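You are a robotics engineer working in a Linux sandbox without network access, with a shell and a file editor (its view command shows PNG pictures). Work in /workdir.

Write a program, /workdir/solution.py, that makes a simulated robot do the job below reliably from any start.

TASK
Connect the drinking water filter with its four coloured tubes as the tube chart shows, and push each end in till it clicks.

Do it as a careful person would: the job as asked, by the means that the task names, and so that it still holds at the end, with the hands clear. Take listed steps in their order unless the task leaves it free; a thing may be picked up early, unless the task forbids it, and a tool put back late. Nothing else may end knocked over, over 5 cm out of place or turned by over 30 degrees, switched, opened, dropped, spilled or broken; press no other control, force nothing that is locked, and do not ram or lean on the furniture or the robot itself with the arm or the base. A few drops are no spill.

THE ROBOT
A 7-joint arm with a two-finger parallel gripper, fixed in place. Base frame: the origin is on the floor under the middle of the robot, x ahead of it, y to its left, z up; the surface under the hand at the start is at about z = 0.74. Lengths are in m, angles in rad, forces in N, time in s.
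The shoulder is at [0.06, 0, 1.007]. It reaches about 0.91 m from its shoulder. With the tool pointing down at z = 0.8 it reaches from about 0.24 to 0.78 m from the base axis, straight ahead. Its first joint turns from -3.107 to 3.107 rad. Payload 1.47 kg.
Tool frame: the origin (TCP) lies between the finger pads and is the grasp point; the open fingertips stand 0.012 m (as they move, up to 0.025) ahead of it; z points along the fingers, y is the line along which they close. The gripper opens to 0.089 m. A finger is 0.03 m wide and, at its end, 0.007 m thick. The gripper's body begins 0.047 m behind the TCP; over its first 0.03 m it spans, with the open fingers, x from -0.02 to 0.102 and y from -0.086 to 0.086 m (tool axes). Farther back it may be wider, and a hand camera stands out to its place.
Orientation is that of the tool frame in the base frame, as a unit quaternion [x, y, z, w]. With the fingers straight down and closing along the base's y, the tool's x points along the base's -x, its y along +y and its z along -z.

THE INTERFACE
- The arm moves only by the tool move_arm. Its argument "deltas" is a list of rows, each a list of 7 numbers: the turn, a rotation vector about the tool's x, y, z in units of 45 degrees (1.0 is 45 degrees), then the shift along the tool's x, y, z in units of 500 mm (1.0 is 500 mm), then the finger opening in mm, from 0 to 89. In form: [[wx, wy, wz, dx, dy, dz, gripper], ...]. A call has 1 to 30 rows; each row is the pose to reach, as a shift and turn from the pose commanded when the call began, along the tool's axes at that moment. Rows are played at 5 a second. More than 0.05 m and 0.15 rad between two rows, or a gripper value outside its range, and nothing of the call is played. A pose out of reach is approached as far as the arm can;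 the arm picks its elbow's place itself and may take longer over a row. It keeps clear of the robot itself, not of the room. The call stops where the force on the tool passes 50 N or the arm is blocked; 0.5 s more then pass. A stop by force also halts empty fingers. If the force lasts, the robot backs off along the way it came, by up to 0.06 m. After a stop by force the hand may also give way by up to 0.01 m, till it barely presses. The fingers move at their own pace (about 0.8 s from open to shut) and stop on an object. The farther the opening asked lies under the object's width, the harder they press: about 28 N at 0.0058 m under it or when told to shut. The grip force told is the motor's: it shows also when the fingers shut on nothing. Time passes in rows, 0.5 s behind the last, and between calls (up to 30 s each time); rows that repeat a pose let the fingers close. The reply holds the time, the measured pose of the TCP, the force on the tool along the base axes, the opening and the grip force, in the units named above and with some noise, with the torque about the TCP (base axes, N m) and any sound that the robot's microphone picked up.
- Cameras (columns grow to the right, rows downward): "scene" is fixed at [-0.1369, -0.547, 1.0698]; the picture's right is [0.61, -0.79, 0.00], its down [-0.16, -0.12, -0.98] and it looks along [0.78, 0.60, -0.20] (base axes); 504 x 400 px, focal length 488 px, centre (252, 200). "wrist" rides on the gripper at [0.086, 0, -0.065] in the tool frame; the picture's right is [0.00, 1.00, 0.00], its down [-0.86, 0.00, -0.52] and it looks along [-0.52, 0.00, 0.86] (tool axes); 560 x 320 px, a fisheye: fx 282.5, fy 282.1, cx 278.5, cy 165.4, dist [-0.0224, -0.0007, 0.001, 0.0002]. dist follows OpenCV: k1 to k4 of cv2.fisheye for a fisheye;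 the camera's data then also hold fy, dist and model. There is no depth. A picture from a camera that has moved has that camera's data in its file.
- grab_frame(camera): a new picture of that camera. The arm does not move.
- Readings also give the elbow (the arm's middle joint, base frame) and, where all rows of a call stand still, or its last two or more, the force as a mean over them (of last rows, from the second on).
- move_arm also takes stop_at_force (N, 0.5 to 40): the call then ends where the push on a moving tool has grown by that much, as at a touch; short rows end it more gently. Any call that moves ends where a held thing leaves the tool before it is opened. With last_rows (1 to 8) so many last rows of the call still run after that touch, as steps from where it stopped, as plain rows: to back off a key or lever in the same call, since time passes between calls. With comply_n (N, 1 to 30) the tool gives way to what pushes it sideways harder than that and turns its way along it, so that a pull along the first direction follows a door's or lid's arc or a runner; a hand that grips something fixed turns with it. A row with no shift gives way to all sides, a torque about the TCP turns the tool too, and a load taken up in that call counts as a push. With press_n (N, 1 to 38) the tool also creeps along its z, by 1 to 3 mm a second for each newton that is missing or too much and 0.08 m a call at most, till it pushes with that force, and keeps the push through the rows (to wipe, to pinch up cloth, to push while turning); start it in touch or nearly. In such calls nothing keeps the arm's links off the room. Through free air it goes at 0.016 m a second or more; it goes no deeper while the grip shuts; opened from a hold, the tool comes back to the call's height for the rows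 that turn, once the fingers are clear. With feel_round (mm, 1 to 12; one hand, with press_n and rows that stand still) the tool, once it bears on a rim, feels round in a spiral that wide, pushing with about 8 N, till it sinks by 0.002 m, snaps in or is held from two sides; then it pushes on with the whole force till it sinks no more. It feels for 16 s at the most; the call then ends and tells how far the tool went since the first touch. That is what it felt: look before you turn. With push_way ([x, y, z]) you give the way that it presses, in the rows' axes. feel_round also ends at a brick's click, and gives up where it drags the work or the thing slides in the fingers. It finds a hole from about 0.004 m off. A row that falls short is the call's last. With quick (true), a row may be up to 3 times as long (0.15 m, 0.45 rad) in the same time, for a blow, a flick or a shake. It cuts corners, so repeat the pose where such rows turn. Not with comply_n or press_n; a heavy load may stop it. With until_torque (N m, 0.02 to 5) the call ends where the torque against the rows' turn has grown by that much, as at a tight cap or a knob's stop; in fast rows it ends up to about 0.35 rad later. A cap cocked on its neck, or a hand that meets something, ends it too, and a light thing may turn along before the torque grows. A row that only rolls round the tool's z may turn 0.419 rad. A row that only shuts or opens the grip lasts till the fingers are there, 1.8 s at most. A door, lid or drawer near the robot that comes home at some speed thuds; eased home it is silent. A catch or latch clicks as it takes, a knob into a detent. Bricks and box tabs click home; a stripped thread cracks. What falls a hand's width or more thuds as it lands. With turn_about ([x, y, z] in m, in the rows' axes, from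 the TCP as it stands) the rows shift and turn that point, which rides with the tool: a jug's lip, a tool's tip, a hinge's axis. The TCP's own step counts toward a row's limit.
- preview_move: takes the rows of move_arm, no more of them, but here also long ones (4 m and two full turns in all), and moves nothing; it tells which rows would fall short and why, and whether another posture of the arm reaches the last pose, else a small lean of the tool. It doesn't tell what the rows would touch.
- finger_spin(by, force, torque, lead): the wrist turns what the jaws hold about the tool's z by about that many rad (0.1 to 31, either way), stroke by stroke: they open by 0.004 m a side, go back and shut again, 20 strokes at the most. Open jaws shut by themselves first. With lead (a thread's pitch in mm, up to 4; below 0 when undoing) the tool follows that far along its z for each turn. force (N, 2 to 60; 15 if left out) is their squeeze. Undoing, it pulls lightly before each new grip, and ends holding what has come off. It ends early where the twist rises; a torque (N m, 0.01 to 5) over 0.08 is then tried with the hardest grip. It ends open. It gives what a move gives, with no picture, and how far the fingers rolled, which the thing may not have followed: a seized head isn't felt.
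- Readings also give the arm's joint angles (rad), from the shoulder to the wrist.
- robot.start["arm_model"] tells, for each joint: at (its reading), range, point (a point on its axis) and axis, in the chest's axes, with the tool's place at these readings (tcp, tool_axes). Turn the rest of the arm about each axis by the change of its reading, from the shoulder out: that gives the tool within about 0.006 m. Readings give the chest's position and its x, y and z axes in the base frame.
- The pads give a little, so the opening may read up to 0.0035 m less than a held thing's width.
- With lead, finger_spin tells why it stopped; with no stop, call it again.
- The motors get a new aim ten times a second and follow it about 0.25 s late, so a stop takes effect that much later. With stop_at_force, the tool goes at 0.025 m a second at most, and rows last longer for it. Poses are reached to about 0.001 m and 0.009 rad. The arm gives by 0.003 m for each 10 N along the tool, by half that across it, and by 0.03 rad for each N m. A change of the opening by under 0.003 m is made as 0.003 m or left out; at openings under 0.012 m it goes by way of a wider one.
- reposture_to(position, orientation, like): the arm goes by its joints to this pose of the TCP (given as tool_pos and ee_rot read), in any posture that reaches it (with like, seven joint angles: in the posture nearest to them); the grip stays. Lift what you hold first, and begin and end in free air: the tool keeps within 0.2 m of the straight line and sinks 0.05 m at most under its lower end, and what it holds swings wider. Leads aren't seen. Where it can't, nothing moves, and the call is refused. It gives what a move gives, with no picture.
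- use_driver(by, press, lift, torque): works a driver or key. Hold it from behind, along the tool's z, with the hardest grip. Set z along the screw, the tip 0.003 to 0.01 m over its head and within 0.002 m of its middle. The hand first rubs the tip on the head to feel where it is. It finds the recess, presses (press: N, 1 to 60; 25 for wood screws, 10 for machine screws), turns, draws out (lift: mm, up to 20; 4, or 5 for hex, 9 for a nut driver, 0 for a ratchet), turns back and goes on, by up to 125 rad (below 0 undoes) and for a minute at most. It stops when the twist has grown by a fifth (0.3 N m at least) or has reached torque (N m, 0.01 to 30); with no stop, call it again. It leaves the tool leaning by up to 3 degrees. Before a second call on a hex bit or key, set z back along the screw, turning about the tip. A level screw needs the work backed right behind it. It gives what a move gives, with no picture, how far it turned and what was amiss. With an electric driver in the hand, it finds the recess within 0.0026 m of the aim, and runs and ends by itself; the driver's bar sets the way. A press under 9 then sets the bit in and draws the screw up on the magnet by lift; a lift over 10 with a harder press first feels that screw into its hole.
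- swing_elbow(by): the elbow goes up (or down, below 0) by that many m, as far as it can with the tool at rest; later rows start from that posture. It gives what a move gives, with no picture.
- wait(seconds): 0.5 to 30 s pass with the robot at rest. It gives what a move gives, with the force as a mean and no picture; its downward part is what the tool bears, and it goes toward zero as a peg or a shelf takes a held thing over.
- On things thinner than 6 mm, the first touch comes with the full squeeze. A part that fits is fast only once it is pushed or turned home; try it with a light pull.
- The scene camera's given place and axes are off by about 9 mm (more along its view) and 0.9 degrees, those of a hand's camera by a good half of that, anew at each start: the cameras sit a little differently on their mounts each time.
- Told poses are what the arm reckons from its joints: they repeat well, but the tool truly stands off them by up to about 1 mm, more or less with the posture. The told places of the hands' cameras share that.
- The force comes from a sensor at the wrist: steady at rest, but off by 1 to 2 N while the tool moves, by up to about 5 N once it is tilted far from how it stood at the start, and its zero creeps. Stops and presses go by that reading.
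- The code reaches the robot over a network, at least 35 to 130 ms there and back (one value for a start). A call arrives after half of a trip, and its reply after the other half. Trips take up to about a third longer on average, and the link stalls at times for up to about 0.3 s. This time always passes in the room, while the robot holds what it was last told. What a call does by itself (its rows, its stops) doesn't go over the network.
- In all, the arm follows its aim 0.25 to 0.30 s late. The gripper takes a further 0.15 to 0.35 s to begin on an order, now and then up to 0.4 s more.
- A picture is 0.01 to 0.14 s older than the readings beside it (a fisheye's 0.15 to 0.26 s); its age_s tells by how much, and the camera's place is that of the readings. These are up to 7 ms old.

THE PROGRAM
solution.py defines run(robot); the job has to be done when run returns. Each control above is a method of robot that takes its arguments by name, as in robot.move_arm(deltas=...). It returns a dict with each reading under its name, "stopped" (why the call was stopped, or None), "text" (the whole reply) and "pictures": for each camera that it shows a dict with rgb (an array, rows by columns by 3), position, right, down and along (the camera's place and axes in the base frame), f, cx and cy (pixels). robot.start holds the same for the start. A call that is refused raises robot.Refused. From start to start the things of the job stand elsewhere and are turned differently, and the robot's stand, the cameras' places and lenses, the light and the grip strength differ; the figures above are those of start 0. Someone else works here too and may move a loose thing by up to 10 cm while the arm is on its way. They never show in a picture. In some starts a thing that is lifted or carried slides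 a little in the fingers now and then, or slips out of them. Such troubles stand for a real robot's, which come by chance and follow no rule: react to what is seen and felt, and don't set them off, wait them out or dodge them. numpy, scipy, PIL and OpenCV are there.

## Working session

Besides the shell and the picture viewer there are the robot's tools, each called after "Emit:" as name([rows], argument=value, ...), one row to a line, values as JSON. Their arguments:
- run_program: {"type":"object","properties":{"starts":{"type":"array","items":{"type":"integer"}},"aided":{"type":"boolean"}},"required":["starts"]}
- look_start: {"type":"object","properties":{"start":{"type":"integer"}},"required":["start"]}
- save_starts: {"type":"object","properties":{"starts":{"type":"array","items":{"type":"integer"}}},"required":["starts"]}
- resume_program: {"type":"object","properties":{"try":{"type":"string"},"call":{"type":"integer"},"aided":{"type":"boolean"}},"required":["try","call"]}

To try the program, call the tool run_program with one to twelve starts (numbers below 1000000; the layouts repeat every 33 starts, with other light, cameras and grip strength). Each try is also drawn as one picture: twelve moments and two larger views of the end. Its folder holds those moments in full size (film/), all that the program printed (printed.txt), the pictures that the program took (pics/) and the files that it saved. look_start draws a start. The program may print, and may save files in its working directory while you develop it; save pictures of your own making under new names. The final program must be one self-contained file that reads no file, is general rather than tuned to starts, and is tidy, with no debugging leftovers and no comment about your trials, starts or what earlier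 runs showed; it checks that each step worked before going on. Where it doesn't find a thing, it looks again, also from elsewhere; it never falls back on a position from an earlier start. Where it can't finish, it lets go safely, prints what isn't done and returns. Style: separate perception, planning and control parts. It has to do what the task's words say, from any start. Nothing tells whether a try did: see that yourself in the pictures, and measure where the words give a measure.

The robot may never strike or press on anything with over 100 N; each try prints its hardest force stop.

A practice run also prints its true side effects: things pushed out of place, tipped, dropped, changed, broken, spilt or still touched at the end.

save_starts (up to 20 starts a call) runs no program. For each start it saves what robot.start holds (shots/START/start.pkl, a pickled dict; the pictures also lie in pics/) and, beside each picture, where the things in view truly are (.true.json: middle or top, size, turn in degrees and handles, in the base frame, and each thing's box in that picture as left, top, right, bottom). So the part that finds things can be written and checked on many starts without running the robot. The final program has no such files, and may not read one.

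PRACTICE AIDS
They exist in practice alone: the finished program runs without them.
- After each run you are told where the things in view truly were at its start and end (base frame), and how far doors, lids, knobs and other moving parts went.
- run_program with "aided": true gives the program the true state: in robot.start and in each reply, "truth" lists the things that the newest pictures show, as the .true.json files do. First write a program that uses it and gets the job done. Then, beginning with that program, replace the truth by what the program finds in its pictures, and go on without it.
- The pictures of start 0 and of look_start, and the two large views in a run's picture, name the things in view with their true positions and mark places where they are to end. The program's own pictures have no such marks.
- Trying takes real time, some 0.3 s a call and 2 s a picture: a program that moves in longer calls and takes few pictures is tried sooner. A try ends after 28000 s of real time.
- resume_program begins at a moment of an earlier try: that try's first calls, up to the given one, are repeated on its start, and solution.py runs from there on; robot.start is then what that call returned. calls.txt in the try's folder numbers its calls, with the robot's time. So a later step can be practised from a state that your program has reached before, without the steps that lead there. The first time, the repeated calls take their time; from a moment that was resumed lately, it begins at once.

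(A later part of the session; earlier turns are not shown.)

```bash
cd /workdir && cat src/l_job.py
```

```text
class Eyes:
    """Takes pictures with the hand camera."""

    def __init__(self, arm):
        self.arm, self.mount, self.cast = arm, np.zeros(6), np.ones(3)

    def look(self, plugs=()):
        """A view with the fingers and the sleeves of some plugs blanked out."""
        reply = self.arm.robot.grab_frame(camera="wrist")
        dbg_pic(self.arm, reply, self.mount, self.cast)  #DBG
        view = View(reply["pictures"]["wrist"], self.mount, self.cast)
        fingers = hand_balls(self.arm.width)[:FINGERS]
        view.hide(self.arm.pose.at(fingers[:, :3]), fingers[:, 3])
        view.hide(np.reshape([plug.middle for plug in plugs], (-1, 3)), [SLEEVE_RADIUS] * len(plugs))
        return view

    def look_from(self, pose, room=None, plugs=()):
        if room:
            self.arm.travel(pose, room)
        else:
            self.arm.play(through(self.arm.aim, pose) + [pose] * 2)
        return self.look(plugs)

    def overviews(self, room=None):
        """Views from high over the places where the filter may stand."""
        for x, y in ((0.6, 0.03), (0.55, 0.2), (0.55, -0.15), (0.45, 0.0)):
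            azimuth = np.copysign(2.45, self.arm.aim.angles[0])
            yield self.look_from(viewpoint([x, y, TABLE_Z + PORT_HEIGHT], 0.34, azimuth, 0.26).in_reach(), room)

    def survey(self):
        """Calibrate the camera on the filter; gives the filter's pose and the views taken."""
        for overview in self.overviews():
            rough = search_filter(overview)
            if rough is None:
                continue
            way, views = np.sign(self.arm.aim.angles[0]), [overview]
            for y, distance, azimuth, tilt in SURVEY:
                target = rough.to_base([0.0, way * y, PORT_HEIGHT])
                views.append(self.look_from(viewpoint(target, distance, way * np.radians(azimuth), np.radians(tilt)).in_reach()))
            fitted = calibrate(views, rough)
            if fitted:
                self.mount, filter_ = fitted
                self.cast = white_balance(views[3], filter_)
                for view in views:
                    view.cast = self.cast
                return filter_, views
        raise Trouble("the filter was not found")

    def follow_filter(self, scene):
        """Find the filter again, in case it has been moved."""
        for view in self.overviews(scene.room()):
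            rough = search_filter(view, scene.filter.table_z)
            fits = [refit_filter([view], guess, (0.015, 0.006, 0.003)) for guess in (scene.filter, rough) if guess]
            fitted, rings = max(fits, key=lambda fit: fit[1])
            print(" follow", [(f.pose.round(3), n) for f, n in fits])  #DBG
            if rings >= 2:
                return scene.move_filter(fitted)
            if rough:
                return scene.move_filter(rough) if np.linalg.norm(rough.pose[:2] - scene.filter.pose[:2]) > 0.015 else None


class Hand:
    """Grips, carries and pushes in tube ends."""

    def __init__(self, arm):
        self.arm, self.hold, self.width, self.trail, self.unloaded = arm, None, 0.0, [], arm.wrench

    def end(self):
        return self.hold.end(self.arm.pose)

    def close_on(self, end, pose, approach, widths):
        over = pose.shifted(approach * 0.025)
        if not self.arm.feel(self.arm.aim.towards(over) + over.towards(pose, 0.01) + [pose], 5):
            raise Trouble("something is in the fingers' way")
        hold = Hold.taken(self.arm.pose, end)
        self.arm.grip(0.0)
        if not widths[0] < self.arm.width < widths[1]:
            raise Trouble("the fingers have not caught it")
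        self.hold, self.width, self.trail = hold, self.arm.width, [pose]
        self.carry([pose.shifted(UP * 0.005)] * 2)

    def open(self):
        if self.arm.opening < OPENING:
            self.arm.grip(OPENING)
        self.hold = None

    def check(self):
        if self.arm.width < self.width - 0.004 or "left the tool" in self.arm.reply["text"]:
            self.hold = None
            raise Trouble("it slipped out of the fingers")

    def carry(self, poses, careful=False):
        done = self.arm.feel(poses, 5) if careful else self.arm.play(poses)
        self.trail += poses if done else poses[:self.arm.reached(poses)]
        self.check()
        if not done:
            raise Trouble("it is caught on the way")

    def draw_back(self):
        """Take the open fingers off whatever is between them."""
        self.open()
        self.trail = []
        away = self.arm.aim.backed(0.09)
        self.arm.feel(through(self.arm.aim, away.in_reach()) + [away.in_reach()])

    def put_back(self):
        """Return what is held to where it was taken, and draw back."""
        if self.hold:
            way = [self.arm.aim] + self.trail[::-1]
            low = next(i for i, pose in enumerate(way) if pose.distance(way[-1]) < 0.15)
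            if self.arm.play(way[1:low]):
                self.arm.feel(way[low:], 5)
        self.draw_back()

    def height_over(self, top):
        print("   h", ((self.end().shoulder - top) * 1000).round(1))  #DBG
        return self.end().shoulder[2] - top[2]

    def touch(self, spot, azimuth, start, force):
        """Lower the stem on a spot of a port's top, from a height: how far it sinks past the top, infinite if nothing stops it."""
        above = self.hold.upright(spot + UP * (STEM_LENGTH + start), azimuth)
        clear = self.arm.aim.shifted(UP * max(above.position[2] - self.arm.aim.position[2], 0.0))
        self.carry([clear] + clear.towards(above, 0.01) + [above])
        touched = not self.arm.go(above.shifted(-UP * (start + 0.011)), step=0.001, stop_at_force=force)
        self.check()
        depth = STEM_LENGTH - self.height_over(spot)
        return depth if touched and depth < 0.009 else np.inf

    def find_hole(self, top, azimuth):
        """Set the stem into a port's hole: feel how high the rim is, then try the likeliest places."""
        axes, search = np.array([heading(azimuth), heading(azimuth + np.pi / 2)]), HoleSearch()
        self.carry(self.arm.aim.towards(self.hold.upright(top + UP * (STEM_LENGTH + 0.008), azimuth), 0.01))
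        self.unloaded = self.arm.settled_wrench()
        for offset in RIM_SPOTS:
            depth = self.touch(top + offset @ axes, azimuth, 0.008, 4)
            if np.isfinite(depth):
                break
            search.missed(offset, depth)
        else:
            raise Trouble("the port is not felt")
        self.hold = Hold(self.hold.shoulder - depth * self.hold.axis, self.hold.lean)
        search.missed(offset, 0.0)
        for _ in range(TOUCHES):
            offset = search.best()
            depth = self.touch(top + offset @ axes, azimuth, 0.003, 6)
            print("  touch", offset * 1000, round(depth * 1000, 1))  #DBG
            if 0.0027 < depth < np.inf:
                return
            search.missed(offset, depth)
        raise Trouble("the port's hole was not found")

    def load(self, point):
        """The force on the hand, and its moment about a point."""
        force, torque = self.arm.wrench - self.unloaded
        return force, torque + np.cross(self.arm.pose.position - point, force)

    def push(self, top, lowest, limit):
        """Push down ever harder, twisting to and fro against the friction, till the click, a height or a force."""
        stem = top - UP * 0.005
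        for twist in (0.07, *[-0.14, 0.14] * 9):
            force, moment = self.load(stem)
            print("   push %.1f" % (self.height_over(top) * 1000), force.round(1), moment.round(2), np.degrees(self.arm.pose.angles).round(1))  #DBG
            if self.arm.clicks or self.height_over(top) < lowest or force[2] > limit:
                break
            aim = straight_push(self.arm.aim, stem, force, moment, 0.0 if np.hypot(*force[:2]) > 3.5 else 3.0)
            if not self.arm.go(aim.turned(UP * twist, stem), step=0.0025, rest=1):
                break
        self.arm.go(self.arm.pose)
        self.open()

    def seat(self, top, azimuth, lean):
        """Push an end that stands in a port: with a fresh grip, then with the fingertips on the back of its sleeve."""
        self.hold = Hold.planned(lean, 0.011)
        self.arm.go(self.hold.upright(top + UP * 0.008, azimuth), step=0.01)
        self.unloaded = self.arm.settled_wrench()
        self.arm.grip(0.0)
        if not SLEEVE_WIDTHS[0] < self.arm.width < SLEEVE_WIDTHS[1]:
            return self.open()
        self.push(top, 0.001, 34)
        if not self.arm.clicks:
            self.hold = Hold.pressing(lean)
            above = self.hold.upright(top + UP * (SLEEVE_LENGTH + STEM_LENGTH + 0.003), azimuth)
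            self.arm.go(above, step=0.01)
            self.unloaded = self.arm.settled_wrench()
            self.arm.grip(0.01)
            if not self.arm.go(above.shifted(-UP * 0.022), step=0.002, stop_at_force=3):
                self.push(top, SLEEVE_LENGTH - 0.001, 29)
            self.open()

    def insert(self, top, azimuth):
        lean, self.arm.clicks = self.hold.lean, 0
        self.find_hole(top, azimuth)
        self.push(top, 0.001, 34)
        if not self.arm.clicks:
            self.seat(top, azimuth, lean)


class Job:
    """Connects the tubes one after the other."""

    def __init__(self, robot):
        self.arm = Arm(robot)
        self.eyes, self.hand = Eyes(self.arm), Hand(self.arm)
        self.scene, self.failed = None, []

    def run(self):
        self.arm.opening = OPENING
        filter_, views = self.eyes.survey()
        self.scene = Scene(filter_)
        self.scene.note(views)
        for tube in TUBES:
            self.scene.places[tube] = likely_places(views, tube.colour, self.scene.room(), self.scene.free)[:2]
        self.connect_all()

    def connect_all(self):
        for _ in range(ROUNDS):
            for tube in TUBES:
                self.connect(tube)
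            self.inspect()
            if not self.undone():
                break

    def undone(self):
        home = self.scene.plugged - self.scene.proud if self.scene else ()
        return [f"{tube.colour} tube in {port}" for tube in TUBES for port in tube.ports if port not in home]

    def park(self):
        self.hand.open()
        if self.scene:
            with contextlib.suppress(Trouble):
                self.arm.rise(self.scene.room())

    def connect(self, tube):
        """Do whatever a tube still needs; after trouble, look again and go on from what is found."""
        for _ in range(ATTEMPTS):
            try:
                dbg_state(self)  #DBG
                for port in self.scene.proud.intersection(tube.ports):
                    self.press_again(tube, port)
                if not self.scene.plugs(tube):
                    self.plug_first(tube)
                    dbg_state(self)  #DBG
                if len(self.scene.plugs(tube)) == 1:
                    self.plug_second(tube)
                return
            except Trouble as trouble:
                print(f"The {tube.colour} tube: {trouble}.")
                if self.hand.trail and not self.hand.hold:
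                    self.scene.places[tube] = [[*self.arm.pose.position[:2], TABLE_Z + 0.02]] + self.scene.places[tube][:1]
                self.hand.put_back()
                self.eyes.follow_filter(self.scene)

    def places_to_look(self, tube):
        """Where a tube's loose ends may be: first the known places, then what a scan of the table shows."""
        known = list(np.array(self.scene.places[tube]))
        yield from known
        last = known[0][:2] if known else self.arm.aim.position[:2]
        for x, y in sorted(SCAN, key=lambda place: np.linalg.norm(place - last)):
            pose = viewpoint([x, y, TABLE_Z], 0.36, azimuth_of((x, y)), 0.1).in_reach()
            room = self.scene.room()
            yield from likely_places([self.eyes.look_from(pose, room)], tube.colour, room, self.scene.free)[:2]

    def locate(self, tube, places, views=()):
        """A tube's loose ends, from as many views of some places as it takes."""
        plugs, views = self.scene.plugs(tube), list(views)
        for place in places:
            for _ in range(2):
                room = self.scene.room()
                poses = plan_views(place, self.arm.aim, room, 0.85 if plugs else 0.35, [unit(view.place - place) for view in views])
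                views = views[-4:] + [self.eyes.look_from(pose, room, plugs) for pose in poses]
                ends = find_ends(views, tube.colour, self.scene.free)[:2 - len(plugs)] if poses else []
                for end in ends: dbg_end(end, tube.colour, "found%d" % len(end.views))  #DBG
                if poses:
                    self.scene.note(views[-2:])
                if not ends or ends[0].match > 0.75 and min(np.linalg.norm(view.place - ends[0].middle) for view in ends[0].views) < 0.3:
                    break
                place = ends[0].middle
            if ends:
                levels = [room.floor(end.middle) + LYING_HEIGHT for end in ends]
                return [fit_end(end.views, end, tube.colour, level) if lies_flat(end, level) else end for end, level in zip(ends, levels)]
        return []

    def trace(self, tube):
        """See how a half-connected tube runs, and where its free end is."""
        (plug,), room, (end, course) = self.scene.plugs(tube), self.scene.room(), self.scene.hanging[tube]
        target = (plug.shoulder + course.mean(0)) / 2
        views = [self.eyes.look_from(pose, room, [plug]) for pose in loop_views(target, self.arm.aim, room)]
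        points = trace_tube(views, tube.colour, plug.shoulder, self.scene.free)
        course = joined(points, [plug])
        print(" traced", len(views), len(course))  #DBG
        if len(course) < 30:
            raise Trouble("it is not where it was plugged in")
        places = [end.middle for end in find_ends(views, tube.colour, self.scene.free)[:1]] + [course[course[:, 2].argmin()], end.middle]
        self.scene.hanging[tube] = Hanging(End(places[0] - UP * SLEEVE_LENGTH / 2, -UP), course)
        ends = self.locate(tube, places, views)
        if not ends:
            raise Trouble("its free end was not found")
        course = thinned(joined(points, [plug, ends[0]]), ends[0].views, tube.colour)
        print(" retraced", len(course))  #DBG
        self.scene.hanging[tube] = Hanging(ends[0], course[np.linalg.norm(course - ends[0].middle, axis=1) > 0.02])
        return self.scene.hanging[tube]

    def take(self, tube, grasp, room):
        """Grip an end, after a last look at it from close by."""
        self.failed.append(grasp.pose)
        above = grasp.pose.shifted(grasp.approach * APPROACH)
        entry = side_entry(above, room)
        if entry: print(" entry", (entry.position - above.position).round(3))  #DBG
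        if not (self.arm.travel(entry or above, room) and (not entry or self.arm.feel(entry.towards(above, 0.01) + [above] * 3))):
            raise Trouble("the hand does not get to it")
        view = self.eyes.look(self.scene.plugs(tube))
        end, level = grasp.end, room.floor(grasp.end.middle) + LYING_HEIGHT
        end = fit_end([view], end, tube.colour, level) if lies_flat(end, level) else fit_end(end.views + [view], end, tube.colour)
        dbg_end(end, tube.colour, "take")  #DBG
        if overlap(end, patch_of(view, end, tube.colour)) < 0.5 or np.linalg.norm(end.middle - grasp.end.middle) > 0.008:
            raise Trouble("the end is not where it was")
        self.hand.close_on(end, grasp.hold.on(end, grasp.side, grasp.pose.angles[0]), grasp.approach, SLEEVE_WIDTHS)

    def take_piece(self, grasp, room):
        """Grip a tube somewhere between its ends."""
        self.failed.append(grasp.pose)
        if not self.arm.travel(grasp.pose.shifted(grasp.approach * APPROACH), room):
            raise Trouble("it is out of reach")
        self.hand.close_on(grasp.end, grasp.pose.shifted(-UP * 0.0015), grasp.approach, TUBE_WIDTHS)

    def dbg_held(self, tube, view=None):  #DBG
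        view = view or self.eyes.look()  #DBG
        dbg_end(self.hand.end(), tube.colour, "held")  #DBG

    def lift(self, tube, pitch, room):
        hold, end = self.hand.hold, self.hand.end()
        course = np.concatenate([self.scene.lying[tube], [end.shoulder - end.axis * tube.length / 2]])
        drag = drag_path(self.arm.aim, course, room)
        print(" drag", len(drag))  #DBG
        start = drag[-1] if drag else self.arm.aim
        over = hold.end(start).middle - (0.0 if drag else 0.06) * end.axis
        over[2] = CARRY_Z
        path = drag + lift_path(hold, start, over, pitch)
        self.scene.lying[tube] = np.zeros((0, 3))
        self.hand.carry(path + path[-1:] * 2, careful=True)

    def move_tube(self, tube, ends, room, planner):
        """Lay a tube down in front of the filter, where it is easy to take."""
        grasp = plan_move(ends, self.scene.lying[tube], room, planner, self.failed)
        piece = None if grasp and grasp.cost < 4 else plan_piece(self.scene.lying[tube], room.adding(ends), self.failed)
        print(" move", [g and (round(g.cost, 1), round(np.degrees(g.hold.lean)), np.degrees(g.pose.angles).round(), g.pose.position.round(3)) for g in (grasp, piece)])  #DBG
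        if piece and (grasp is None or piece.cost + 2 < grasp.cost):
            ways, lead = (-1, 1), azimuth_of(piece.end.middle - self.scene.lying[tube].mean(0)) - piece.pose.angles[0]
            self.take_piece(piece, room)
        elif grasp:
            ways, lead = (trailing_side(grasp, ends, self.scene.lying[tube]),), 0.0
            self.take(tube, grasp, room)
        else:
            raise Trouble("no part of it can be taken")
        self.lift(tube, 0.0, room)
        self.lay_down(tube, room, ways, lead)

    def lay_down(self, tube, room, ways, lead):
        """Draw a hanging tube along the table and let it go; the hand moves `lead` off its own azimuth."""
        hold = self.hand.hold
        first, last = plan_lay_down(self.arm.aim, room, ways)
        angles = [wrap(azimuth_of(last - first) - lead), np.pi / 2 - hold.lean]
        print(" lay", first, last)  #DBG
        above = Pose.holding(hold.shoulder, [*first[:2], CARRY_Z], [angles[0], 0.0])
        low, down = (Pose.holding(hold.shoulder, last + UP * height, angles) for height in (0.02, 0.0015))
        self.hand.carry(carry_path(hold, self.arm.aim, above, self.scene.filter))
        self.hand.carry([pose.in_reach() for pose in above.towards(low, 0.025)])
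        self.arm.go(down, step=0.005, stop_at_force=4)
        self.hand.open()
        self.hand.trail = []
        self.arm.go(self.arm.aim.shifted(UP * 0.06))
        self.scene.places[tube] = [last - (0.02 + 0.1 * abs(np.sin(lead))) * unit(last - first)]

    def plug_first(self, tube):
        for moves in range(3):
            ends = self.locate(tube, self.places_to_look(tube))
            if ends:
                self.scene.places[tube] = [np.mean([end.middle for end in ends], axis=0)]
            room = self.scene.room(without=tube)
            planner = FirstPlanner(tube, room)
            plan = plan_first(ends, self.scene.lying[tube], room, planner, self.failed)
            if plan: print(" plan %.1f %.1f lean %.0f" % (plan[0], plan[1].cost, np.degrees(plan[1].hold.lean)), np.degrees(plan[1].pose.angles).round(), plan[2])  #DBG
            if plan and plan[0] < 9 + 10 * moves:
                break
            self.move_tube(tube, ends, room, planner)
        else:
            raise Trouble("no end lies well enough to be taken")
        _, grasp, side = plan
        self.take(tube, grasp, room)
        self.lift(tube, HOVER_PITCH, room)
        view = self.eyes.look()
        self.dbg_held(tube, view)  #DBG
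        side = hanging_side(view, tube, self.hand.end(), self.arm.pose) or side
        _, port, azimuth = planner.best(self.hand.hold, side)
        print(" first", port, round(np.degrees(azimuth)), side)  #DBG
        hold = self.hand.hold
        landing = landing_pose(tube, hold, self.scene.filter.port(port), azimuth, side)
        hover = Pose.holding(hold.shoulder, hold.end(landing).shoulder + UP * 0.09, [azimuth, HOVER_PITCH]).in_reach()
        self.hand.carry(carry_path(hold, self.arm.aim, hover, self.scene.filter) + [hover] * 3)
        top = self.aim_at(port, tube)
        self.scene.hanging[tube] = expected_hanging(tube, top, hanging_azimuth(tube, azimuth, side), room)
        self.hand.carry(self.arm.aim.towards(landing_pose(tube, hold, top, azimuth, side).in_reach(), 0.012))
        self.insert(tube, port, top, azimuth)

    def rearrange(self, tube, hanging, port):
        """Bring a half-connected tube's free end to where it is easier to take."""
        room, plug = self.scene.room(without=tube), End(self.scene.filter.port(port), -UP)
        later = functools.partial(FirstPlanner(tube, room).second_cost, port)
        way = azimuth_of((hanging.course.mean(0) if tube.splay else hanging.end.middle) - plug.shoulder)
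        print(" rearrange way %.0f later %.1f" % (np.degrees(way), later(way)))  #DBG
        if tube.splay and (move := plan_shift(hanging, plug, later, room, self.failed)):
            self.lift_over(tube, plug, *move)
        elif azimuths := plan_swivel(hanging, plug, way, later, room):
            print(" swivel", np.degrees(azimuths))  #DBG
            self.swivel(tube, plug.shoulder, *azimuths)
        else:
            return False
        return True

    def lift_over(self, tube, plug, grasp, angle, shift):
        """Lift a free end over whatever holds it, and let it go at another place."""
        end, course = self.scene.hanging[tube]
        if grasp.end is end:
            self.take(tube, grasp, self.scene.room())
        else:
            self.take_piece(grasp, self.scene.room())
        path = shift_path(self.arm.aim, plug, angle, shift - UP * 0.005)
        self.hand.carry(path[:-1], careful=True)
        self.arm.feel(path[-1:] * 2, 3)
        self.hand.draw_back()
        self.scene.move_hanging(tube, angle, shift)

    def swivel(self, tube, top, before, after):
        """Turn a plugged end in its port."""
        poses = [EASY_HOLD.upright(top + UP * 0.003, azimuth) for azimuth in np.linspace(before, after, 2 + int(abs(after - before) / 0.06))]
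        if not self.arm.travel(poses[0].backed(APPROACH), self.scene.room()):
            raise Trouble("the hand does not get to its plug")
        self.hand.close_on(End(top, -UP), poses[0], -poses[0].frame[:, 2], SLEEVE_WIDTHS)
        self.arm.play(poses + poses[-1:] * 3, until_torque=0.4)
        self.scene.move_hanging(tube, self.arm.pose.angles[0] - before)
        self.hand.draw_back()

    def plug_second(self, tube):
        (plug,), (first, port) = self.scene.plugs(tube), sorted(tube.ports, key=lambda port: port not in self.scene.plugged)
        top = self.scene.filter.port(port)
        for changes in range(3):
            hanging = self.trace(tube)
            swing = plan_second(hanging, plug, top, self.scene.room(without=tube), self.failed)
            print(" cost", swing and (round(swing.cost, 1), round(swing.grasp.cost, 1)))  #DBG
            dbg_state(self)  #DBG
            if changes == 2 or swing and good_enough(tube, swing, changes) or not self.rearrange(tube, hanging, first):
                break
        if not swing:
            raise Trouble("its free end does not hang well enough to be taken")
        print(" second %s %.1f %.1f lean %.0f" % (port, swing.cost, swing.grasp.cost, np.degrees(swing.grasp.hold.lean)), np.degrees(swing.grasp.pose.angles).round(), "round %.0f to %.0f" % (np.degrees(swing.around), np.degrees(swing.azimuth)), "wide", swing.wide)  #DBG
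        self.take(tube, swing.grasp, self.scene.room())
        path = through(self.arm.aim, *swing_path(self.hand.hold, self.arm.aim, plug, top, swing))
        self.hand.carry(path + path[-1:] * 3, careful=True)
        self.insert(tube, port, self.aim_at(port, tube), swing.azimuth)

    def aim_at(self, port, tube):
        """The top of a port, from a look close over it."""
        view = self.eyes.look()
        self.dbg_held(tube, view)  #DBG
        fitted, rings = refit_filter([view], self.scene.filter, (0.008, 0.003))
        pixel = find_ring(view, fitted.port(port), 0.003)
        print(" aim", rings, ((fitted.pose - self.scene.filter.pose) * 1000).round(1), pixel is not None and ((view.on_level(pixel, fitted.pose[2]) - self.scene.filter.port(port)) * 1000).round(1))  #DBG
        if pixel is None and rings < 2:
            raise Trouble("its port is not where it was")
        if rings >= 3:
            self.scene.move_filter(fitted)
        return fitted.port(port) if pixel is None else view.on_level(pixel, fitted.pose[2])

    def insert(self, tube, port, top, azimuth):
        self.hand.insert(top, azimuth)
        self.confirm(tube, port, top)
        self.failed.clear()

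    def press_again(self, tube, port):
        top, room, hold = self.scene.filter.port(port), self.scene.room(without=tube), EASY_HOLD
        azimuth = AZIMUTHS[np.argmin(insertion_costs(hold, top, room) + self.scene.crowding(tube, top))]
        if not self.arm.travel(hold.upright(top + UP * 0.008, azimuth).backed(0.06), self.scene.room()):
            raise Trouble(f"the hand does not get to {port}")
        self.arm.clicks = 0
        self.hand.seat(top, azimuth, hold.lean)
        self.confirm(tube, port, top)

    def confirm(self, tube, port, top):
        """Draw back from a port and make sure that the end sits in it."""
        self.hand.draw_back()
        height = plug_height(self.eyes.look(), tube.colour, top)
        print(" PLUGGED", tube.colour, port, self.arm.clicks, height)  #DBG
        dbg_end(End(top, -UP), tube.colour, "plug")  #DBG
        self.scene.record(port, 0.0 if self.arm.clicks else height)
        if port not in self.scene.plugged - self.scene.proud:
            self.scene.places[tube] = [top - UP * 0.05]
            raise Trouble(f"it has not clicked home in {port}")

    def inspect(self):
        """Look at the plugs from both ends of the filter, and take back those that are not home."""
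        for side in (1, -1) if self.arm.aim.position[1] > self.scene.filter.pose[1] else (-1, 1):
            views = [self.eyes.look_from(pose, self.scene.room()) for pose in inspection_views(self.scene.room(), side)]
            heights = {port: standing_height(views, tube.colour, self.scene.filter.port(port))
                       for tube in TUBES for port in self.scene.plugged.intersection(tube.ports) if PORTS[port][1] * side > 0}
            seen = {port: height for port, height in heights.items() if height is not None}
            print(" inspect", {port: round(height * 1000, 1) for port, height in seen.items()})  #DBG
            usual = np.clip(np.median([*seen.values(), 0.001]), 0.0, 0.003)
            for port, height in seen.items():
                self.scene.record(port, height - usual)


def run(robot):
    job = Job(robot)
    try:
        job.run()
    except Cap: return print('Stopping: cap', job.undone())  #DBG
    except (Trouble, robot.Refused) as trouble:
        print(f"Stopping: {trouble}.")
        job.hand.put_back()
    job.park()
    print("Not done: " + ", ".join(job.undone()) if job.undone() else "All eight ends are home.")
```

```bash
cd /workdir && cat src/a_head.py src/b_view.py src/c_filter.py src/d_colour.py
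```

```text
import contextlib
import functools
import itertools
from collections import namedtuple

import cv2
import numpy as np
from scipy.optimize import least_squares
from scipy.sparse.csgraph import connected_components, dijkstra
from scipy.spatial import cKDTree
from scipy.spatial.distance import cdist
from scipy.spatial.transform import Rotation

UP = np.array([0.0, 0.0, 1.0])
TABLE_Z = 0.74

# The tube chart. When one end is plugged in, the other comes to rest `aside` of it and up to `drop` lower,
# with the bend between them `reach` away and `rise` higher. A long tube's free end reaches the table,
# so it is set down `splay` farther out, clear of the filter.
Tube = namedtuple("Tube", "colour ports length aside drop reach rise splay")
TUBES = (Tube("yellow", ("SEDIMENT OUT", "CARBON IN"), 0.38, 0.07, 0.15, 0.135, 0.15, 0.09),
         Tube("green", ("CARBON OUT", "POLISH IN"), 0.38, 0.07, 0.15, 0.135, 0.15, 0.09),
         Tube("red", ("SUPPLY", "SEDIMENT IN"), 0.28, 0.034, 0.021, 0.065, 0.145, 0.0),
         Tube("blue", ("POLISH OUT", "TAP"), 0.28, 0.034, 0.021, 0.065, 0.145, 0.0))

PORTS = {
    "SUPPLY": (-0.072, 0.185), "POLISH IN": (-0.072, 0.125), "CARBON IN": (0.0, 0.125),
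    "SEDIMENT IN": (0.072, 0.125), "POLISH OUT": (-0.072, -0.125), "CARBON OUT": (0.0, -0.125),
    "SEDIMENT OUT": (0.072, -0.125), "TAP": (0.072, -0.185),
}
PORT_HEIGHT, BOARD_HEIGHT = 0.0763, 0.012
SLEEVE_LENGTH, SLEEVE_RADIUS, STEM_LENGTH = 0.025, 0.008, 0.016
# Front, back (along the axis, from the sleeve's front), radius, and whether it is coloured.
END_PARTS = ((STEM_LENGTH, 0.0, 0.0033, 0), (0.0, -SLEEVE_LENGTH, SLEEVE_RADIUS, 1),
             (-SLEEVE_LENGTH, -0.0285, 0.0055, 0), (-0.0285, -0.0325, 0.0043, 0), (-0.0325, -0.1, 0.0032, 1))
LYING_HEIGHT, TUBE_RADIUS, ARCH_SWAY = 0.0074, 0.0035, 0.3
MIN_MATCH = 0.66
OPENING, APPROACH = 0.031, 0.04
PADS, FINGERS = 18, 28
CARRY_Z, STATION_Z, SWING_HEIGHT, HOVER_PITCH = 1.05, 1.09, 0.07, -0.38
# Views for calibrating the hand camera: place along the filter, distance, azimuth and tilt in degrees.
SURVEY = ((0.14, 0.2, 140, 35), (0.14, 0.17, 60, 5), (0.0, 0.21, 0, 5), (-0.14, 0.17, -60, 5), (-0.14, 0.2, -140, 35))
SCAN = ((0.52, 0.38), (0.35, 0.25), (0.55, 0.12), (0.32, 0.0), (0.55, -0.12), (0.35, -0.25), (0.52, -0.38))
STRETCH = (0.16, 0.632)
SLEEVE_WIDTHS, TUBE_WIDTHS = (0.0125, 0.0195), (0.002, 0.009)
HOME_HEIGHT = 0.0032
ROUNDS, ATTEMPTS, TOUCHES = 3, 4, 24
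RIM_SPOTS = np.array([(0.0, 0.0055), (0.007, 0.005), (-0.007, 0.005)])
MAX_TWIST = np.radians(165)
SHOULDER = np.array([0.06, 0.0, 1.007])
CAMERA_AT = np.array([0.086, 0.0, -0.065])
CAMERA_PITCH = np.radians(31.2)


def unit(v):
    v = np.asarray(v, float)
    return v / (np.linalg.norm(v, axis=-1, keepdims=True) + 1e-12)


def wrap(angle):
    return (angle + np.pi) % (2 * np.pi) - np.pi


def heading(azimuth):
    return np.array([np.cos(azimuth), np.sin(azimuth), 0.0])


def azimuth_of(vector):
    return np.arctan2(vector[1], vector[0])


def turn(vector):
    return Rotation.from_rotvec(vector).as_matrix()


def hand_frame(azimuth, pitch=0.0, roll=0.0):
    """Tool axes with the camera towards `azimuth`; a positive pitch raises the camera."""
    (ca, cp, cr), (sa, sp, sr) = np.cos([azimuth, pitch, roll]), np.sin([azimuth, pitch, roll])
    return np.array([[ca, -sa, 0], [sa, ca, 0], [0, 0, 1]]) @ [[cp, sp * sr, sp * cr], [0, -cr, sr], [sp, -cp * sr, -cp * cr]]


def hand_angles(frame):
    azimuth, pitch, roll = Rotation.from_matrix(frame).as_euler("ZYX")
    return np.array([azimuth, -pitch, wrap(roll - np.pi)])



def hand_balls(opening):
    """The hand as balls (x, y, z, radius) in the tool frame; the pads come first, then the links."""
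    pads = [(x, side * (opening / 2 + 0.0035), z, 0.0035)
            for side in (-1, 1) for x in (-0.0115, 0.0, 0.0115) for z in (0.0215, 0.012, 0.002)]
    links = [(x, side * (opening / 2 + y), z, radius) for side in (-1, 1) for x, y, z, radius in (
        (-0.008, 0.007, -0.009, 0.008), (0.008, 0.007, -0.009, 0.008), (0.0, 0.011, -0.025, 0.016),
        (0.0, 0.02, -0.042, 0.016), (0.0, 0.036, -0.058, 0.017))]
    body = [(0.0, y, z, radius) for y in (-0.018, 0.018) for z, radius in ((-0.08, 0.032), (-0.115, 0.039))]
    wrist = [(0.0, 0.0, z, 0.05) for z in (-0.16, -0.205, -0.25)]
    camera = [(0.095, 0.0, -0.08, 0.024), (0.072, 0.0, -0.1, 0.013), (0.052, 0.0, -0.117, 0.013)]
    return np.array(pads + links + body + wrist + camera)

class View:
    """One picture with its camera's pose, corrected for the error of the camera's mount."""

    def __init__(self, picture, mount=np.zeros(6), cast=np.ones(3)):
        self.rgb, self.cast = picture["rgb"], cast
        self.clear = np.ones(self.rgb.shape[:2], np.uint8)
        self.shares, self.thicknesses = {}, {}
        left, _, right = np.linalg.svd(np.column_stack([picture[k] for k in ("right", "down", "along")]))
        self.told_axes, self.told_place = left @ right, np.array(picture["position"], float)
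        self.focal = np.array([picture["f"], picture.get("fy", picture["f"])])
        self.centre = np.array([picture["cx"], picture["cy"]])
        self.dist = picture.get("dist")
        self.remount(mount)

    def remount(self, mount):
        self.place = self.told_place + self.told_axes @ mount[:3]
        self.axes = self.told_axes @ turn(mount[3:])

    def _stretch(self, angle):
        a2, k = angle * angle, self.dist
        return 1 + a2 * (k[0] + a2 * (k[1] + a2 * (k[2] + a2 * k[3])))

    def project(self, points):
        q = (np.asarray(points) - self.place) @ self.axes
        if self.dist is None:
            return q[..., :2] / np.maximum(q[..., 2:], 1e-3) * self.focal + self.centre
        radius = np.hypot(q[..., 0], q[..., 1]) + 1e-12
        angle = np.arctan2(radius, q[..., 2])
        return q[..., :2] * (angle * self._stretch(angle) / radius)[..., None] * self.focal + self.centre

    def pixels(self, points):
        return np.rint(self.project(points)).astype(int)

    def ray(self, pixels):
        m = (np.asarray(pixels, float) - self.centre) / self.focal
        if self.dist is None:
            return unit(np.concatenate([m, np.ones_like(m[..., :1])], -1)) @ self.axes.T
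        radius = np.linalg.norm(m, axis=-1) + 1e-12
        angle = radius
        for _ in range(6):
            angle = radius / self._stretch(angle)
        local = np.concatenate([m * (np.sin(angle) / radius)[..., None], np.cos(angle)[..., None]], -1)
        return local @ self.axes.T

    def on_level(self, pixels, z):
        ray = self.ray(pixels)
        return self.place + ray * ((z - self.place[2]) / np.minimum(ray[..., 2], -1e-3))[..., None]

    def sample(self, points, image=None):
        """The picture's values where a 2-d array of points is seen."""
        uv = self.project(points).astype(np.float32)
        return cv2.remap(self.rgb if image is None else image, uv[..., 0], uv[..., 1], cv2.INTER_LINEAR)

    def plan(self, xs, ys, z, image=None):
        """The picture as a map of the level z."""
        x, y = np.meshgrid(xs, ys, indexing="ij")
        return self.sample(np.stack([x, y, np.full_like(x, z)], -1), image)

    def hide(self, centres, radii):
        """Mark what balls in front of the camera cover."""
        for uv, centre, radius in zip(self.project(centres), centres, radii):
            size = 1.2 * self.focal[0] * radius / np.linalg.norm(centre - self.place)
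            cv2.circle(self.clear, (int(uv[0]), int(uv[1])), int(size) + 2, 0, -1)

    def shows(self, pixels):
        inside = np.all((pixels >= 0) & (pixels < self.clear.shape[::-1]), axis=1)
        inside[inside] = self.clear[pixels[inside, 1], pixels[inside, 0]] > 0
        return inside

    def values(self, image, points):
        """An image's values where points are seen; nan where they are hidden."""
        uv = self.pixels(points)
        shown = self.shows(uv)
        uv[~shown] = 0
        return np.where(shown, image[uv[:, 1], uv[:, 0]], np.nan)

    def share(self, colour):
        if colour not in self.shares:
            self.shares[colour] = colour_share(cv2.GaussianBlur(self.rgb.astype(np.float32), (0, 0), 0.7) / self.cast, colour)
        return self.shares[colour]

    def thickness(self, colour):
        """Each pixel's distance from the edge of a colour."""
        if colour not in self.thicknesses:
            mask = cv2.medianBlur((self.share(colour) > 0.5).astype(np.uint8), 3)
            self.thicknesses[colour] = cv2.distanceTransform(mask, cv2.DIST_L2, cv2.DIST_MASK_PRECISE)
        return self.thicknesses[colour]

class Filter:
    """Where the filter stands: middle of the port tops, and turn about the vertical."""

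    def __init__(self, pose):
        self.pose = np.array(pose, float)
        self.axes = turn(UP * self.pose[3])
        self.table_z = self.pose[2] - PORT_HEIGHT

    def port(self, name):
        return self.pose[:3] + self.axes[:, :2] @ PORTS[name]

    def to_local(self, points):
        """Points in the filter's axes, with z counted from the table."""
        return (points - [self.pose[0], self.pose[1], self.table_z]) @ self.axes

    def to_base(self, points):
        return np.asarray(points) @ self.axes.T + [self.pose[0], self.pose[1], self.table_z]


def ring_response(grey, step):
    """How well each place of a map matches a port's bullseye; its glinting middle is left out."""
    half = int(0.0098 / step)
    radius = np.hypot(*np.mgrid[-half:half + 1, -half:half + 1]) * step
    pattern = np.where((radius < 0.0038) | ((radius > 0.0058) & (radius < 0.0082)), 0.3, 1.0)
    pattern = cv2.GaussianBlur(pattern.astype(np.float32), (0, 0), 0.0005 / step)
    mask = ((radius > 0.004) & (radius < 0.0094)).astype(np.float32)
    pattern = (pattern - pattern[mask > 0].mean()) * mask
    mean = cv2.filter2D(grey, -1, mask / mask.sum())
    spread = cv2.filter2D(grey * grey, -1, mask / mask.sum()) - mean * mean
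    return cv2.filter2D(grey, -1, pattern) / np.sqrt((np.maximum(spread, 0) + 9) * mask.sum() * (pattern ** 2).sum())


def find_ring(view, near, reach):
    """Pixel of the bullseye within `reach` of a point, or None."""
    if unit(view.place - near)[2] < 0.5:
        return None
    step, rim = 0.0004, 25
    grid = np.arange(-int(reach / step) - rim, int(reach / step) + rim + 1) * step
    grey = view.plan(near[0] + grid, near[1] + grid, near[2]).astype(np.float32).mean(-1)
    score = ring_response(grey, step)
    inner = score[rim:-rim, rim:-rim]
    i, j = np.array(np.unravel_index(inner.argmax(), inner.shape)) + rim
    if score[i, j] < 0.68 or score[i, j] < score[i - 1:i + 2, j - 1:j + 2].max():
        return None
    shift = [0.5 * (a - c) / (a - 2 * b + c - 1e-9) for a, b, c in (score[i - 1:i + 2, j], score[i, j - 1:j + 2])]
    return view.project(near + [grid[i] + shift[0] * step, grid[j] + shift[1] * step, 0.0])


def cartridge_pattern(yaw, step):
    """Brightness and tealness of the three cartridges seen from above, each with a mean of zero."""
    half = int(0.15 / step)
    grid = np.moveaxis(np.mgrid[-half:half + 1, -half:half + 1], 0, -1) * step @ turn(UP * yaw)[:2, :2]
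    across, along = grid[..., 0], np.abs(grid[..., 1])
    inside = (np.abs(across) < 0.095) & (along < 0.112)
    bright, teal = np.full(across.shape, 0.3), np.zeros(across.shape)
    for row, label_bright, label_teal in ((-0.072, 0.55, 1.0), (0.0, 0.35, 0.0), (0.072, 0.45, -0.4)):
        body = (np.abs(across - row) < 0.025) & (along < 0.103)
        bright[body & ((along < 0.074) | (along > 0.088))] = 0.9
        label = body & (along < 0.066) & (across - row < 0.015)
        bright[label], teal[label] = label_bright, label_teal
    layers = [(cv2.GaussianBlur(p, (0, 0), 1.0) - p[inside].mean()) * inside for p in (bright, teal)]
    return [(p / np.linalg.norm(p)).astype(np.float32) for p in layers], (inside / inside.sum()).astype(np.float32)


def search_filter(view, table_z=TABLE_Z):
    """The filter's rough place from the pattern of its cartridges, or None."""
    step = 0.003
    xs, ys = np.arange(0.15, 1.0, step), np.arange(-0.55, 0.6, step)
    picture = view.plan(xs, ys, table_z + 0.062, cv2.GaussianBlur(view.rgb, (0, 0), 1.2)).astype(np.float32)
    layers = (picture.mean(-1) / 255, (picture[..., 1] - picture[..., 0]) / (picture[..., :2].sum(-1) + 30))
    best_score, best_pose = 0.0, None
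    for yaw in np.radians(np.arange(-60, 61, 3)):
        patterns, window = cartridge_pattern(yaw, step)
        score = 1.0
        for layer, pattern in zip(layers, patterns):
            spread = cv2.filter2D(layer * layer, -1, window) - cv2.filter2D(layer, -1, window) ** 2
            scale = np.sqrt((np.maximum(spread, 0) + 0.03 ** 2) * np.count_nonzero(window))
            score = score * np.maximum(cv2.filter2D(layer, -1, pattern) / scale, 0)
        i, j = np.unravel_index(score.argmax(), score.shape)
        if score[i, j] > best_score:
            best_score, best_pose = score[i, j], [xs[i], ys[j], table_z + PORT_HEIGHT, yaw]
    print("search", round(float(best_score), 2), np.round(best_pose, 3))  #DBG
    return Filter(best_pose) if best_score > 0.2 else None


def sight_rings(views, unit_pose, reach):
    """(view, port, pixel) for each bullseye seen near where the filter's pose puts it."""
    sightings = [(view, name, find_ring(view, unit_pose.port(name), reach)) for view in views for name in PORTS]
    return [s for s in sightings if s[2] is not None]


def calibrate(views, rough):
    """Fit the hand camera's mount and the filter's pose to the bullseyes in several views."""
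    x = np.concatenate([np.zeros(6), rough.pose])
    prior = np.array([0.005] * 3 + [0.009] * 3)
    for reach in (0.02, 0.006, 0.003):
        sightings = sight_rings(views, Filter(x[6:]), reach)
        if len(sightings) < 12:
            return None

        def misfit(x):
            for view in views:
                view.remount(x[:6])
            pose = Filter(x[6:])
            pixels = [view.project(pose.port(name)) - pixel for view, name, pixel in sightings]
            return np.concatenate(pixels + [0.3 * x[:6] / prior, [0.3 * (pose.table_z - TABLE_Z) / 0.002]])

        x = least_squares(misfit, x, loss="cauchy", f_scale=1.0 if reach < 0.01 else 3.0, x_scale=0.001).x
        errors = np.linalg.norm(misfit(x)[:-7].reshape(-1, 2), axis=1)
    print("cal", len(errors), np.round(np.sqrt(np.mean(errors**2)), 2), np.round(errors.max(), 2), np.round(x[:6] * 1000, 1), np.round(x[6:], 4))  #DBG
    return (x[:6], Filter(x[6:])) if np.sum(errors < 1.0) >= 12 else None



def refit_filter(views, guess, reaches):
    """The filter's pose from the bullseyes seen near a guess, with how many of them agree."""
    pose, agreeing = guess, 0
    for reach in reaches:
        sightings = sight_rings(views, pose, reach)
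        if not sightings:
            return guess, 0
        seen = np.array([view.on_level(pixel, guess.pose[2]) for view, _, pixel in sightings])

        def misfit(x):
            trial = Filter(guess.pose + [x[0], x[1], 0.0, x[2] / 0.15])
            return np.append((seen - [trial.port(name) for _, name, _ in sightings])[:, :2], x * [0.01, 0.01, 0.1])

        x = least_squares(misfit, np.zeros(3), loss="cauchy", f_scale=reach / 4, x_scale=0.001).x
        pose = Filter(guess.pose + [x[0], x[1], 0.0, x[2] / 0.15])
        agreeing = int(np.sum(np.linalg.norm(misfit(x)[:-3].reshape(-1, 2), axis=1) < 0.002))
    return pose, agreeing
def white_balance(view, filter_):
    """The camera's colour cast, read off the white caps of the cartridges."""
    caps = [[(row + dx, side * y, 0.062) for y in np.linspace(0.06, 0.105, 16) for dx in (-0.01, 0.0, 0.01)]
            for row in (-0.072, 0.0, 0.072) for side in (1, -1)]
    pixels = view.sample(filter_.to_base(caps)).reshape(-1, 3).astype(float) + 1
    pixels = pixels[pixels.max(1) < 252]
    white = pixels[pixels.sum(1) >= np.percentile(pixels.sum(1), 65)]
    return np.median(white / white[:, 1:2], axis=0)


def colour_share(rgb, colour):
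    """From 0 to 1: how surely white-balanced pixels have a tube's colour."""
    logs = np.log(rgb + 5.0)
    red, blue = logs[..., 0] - logs[..., 1], logs[..., 2] - logs[..., 1]
    if colour == "red":
        margin = np.minimum(red - 0.55, red + blue - 0.15) / 0.4
    elif colour == "yellow":
        margin = np.minimum((-blue - 0.42 - 0.7 * np.maximum(red, 0.15)) / 0.3, (red + 0.12) / 0.15)
    elif colour == "green":
        margin = np.minimum((-red - 0.13) / 0.25, (0.3 * red - blue - 0.03) / 0.1)
    else:
        margin = np.minimum(blue - 0.22, blue - red - 0.3) / 0.25
    return np.clip(0.5 + margin, 0, 1).astype(np.float32)
```

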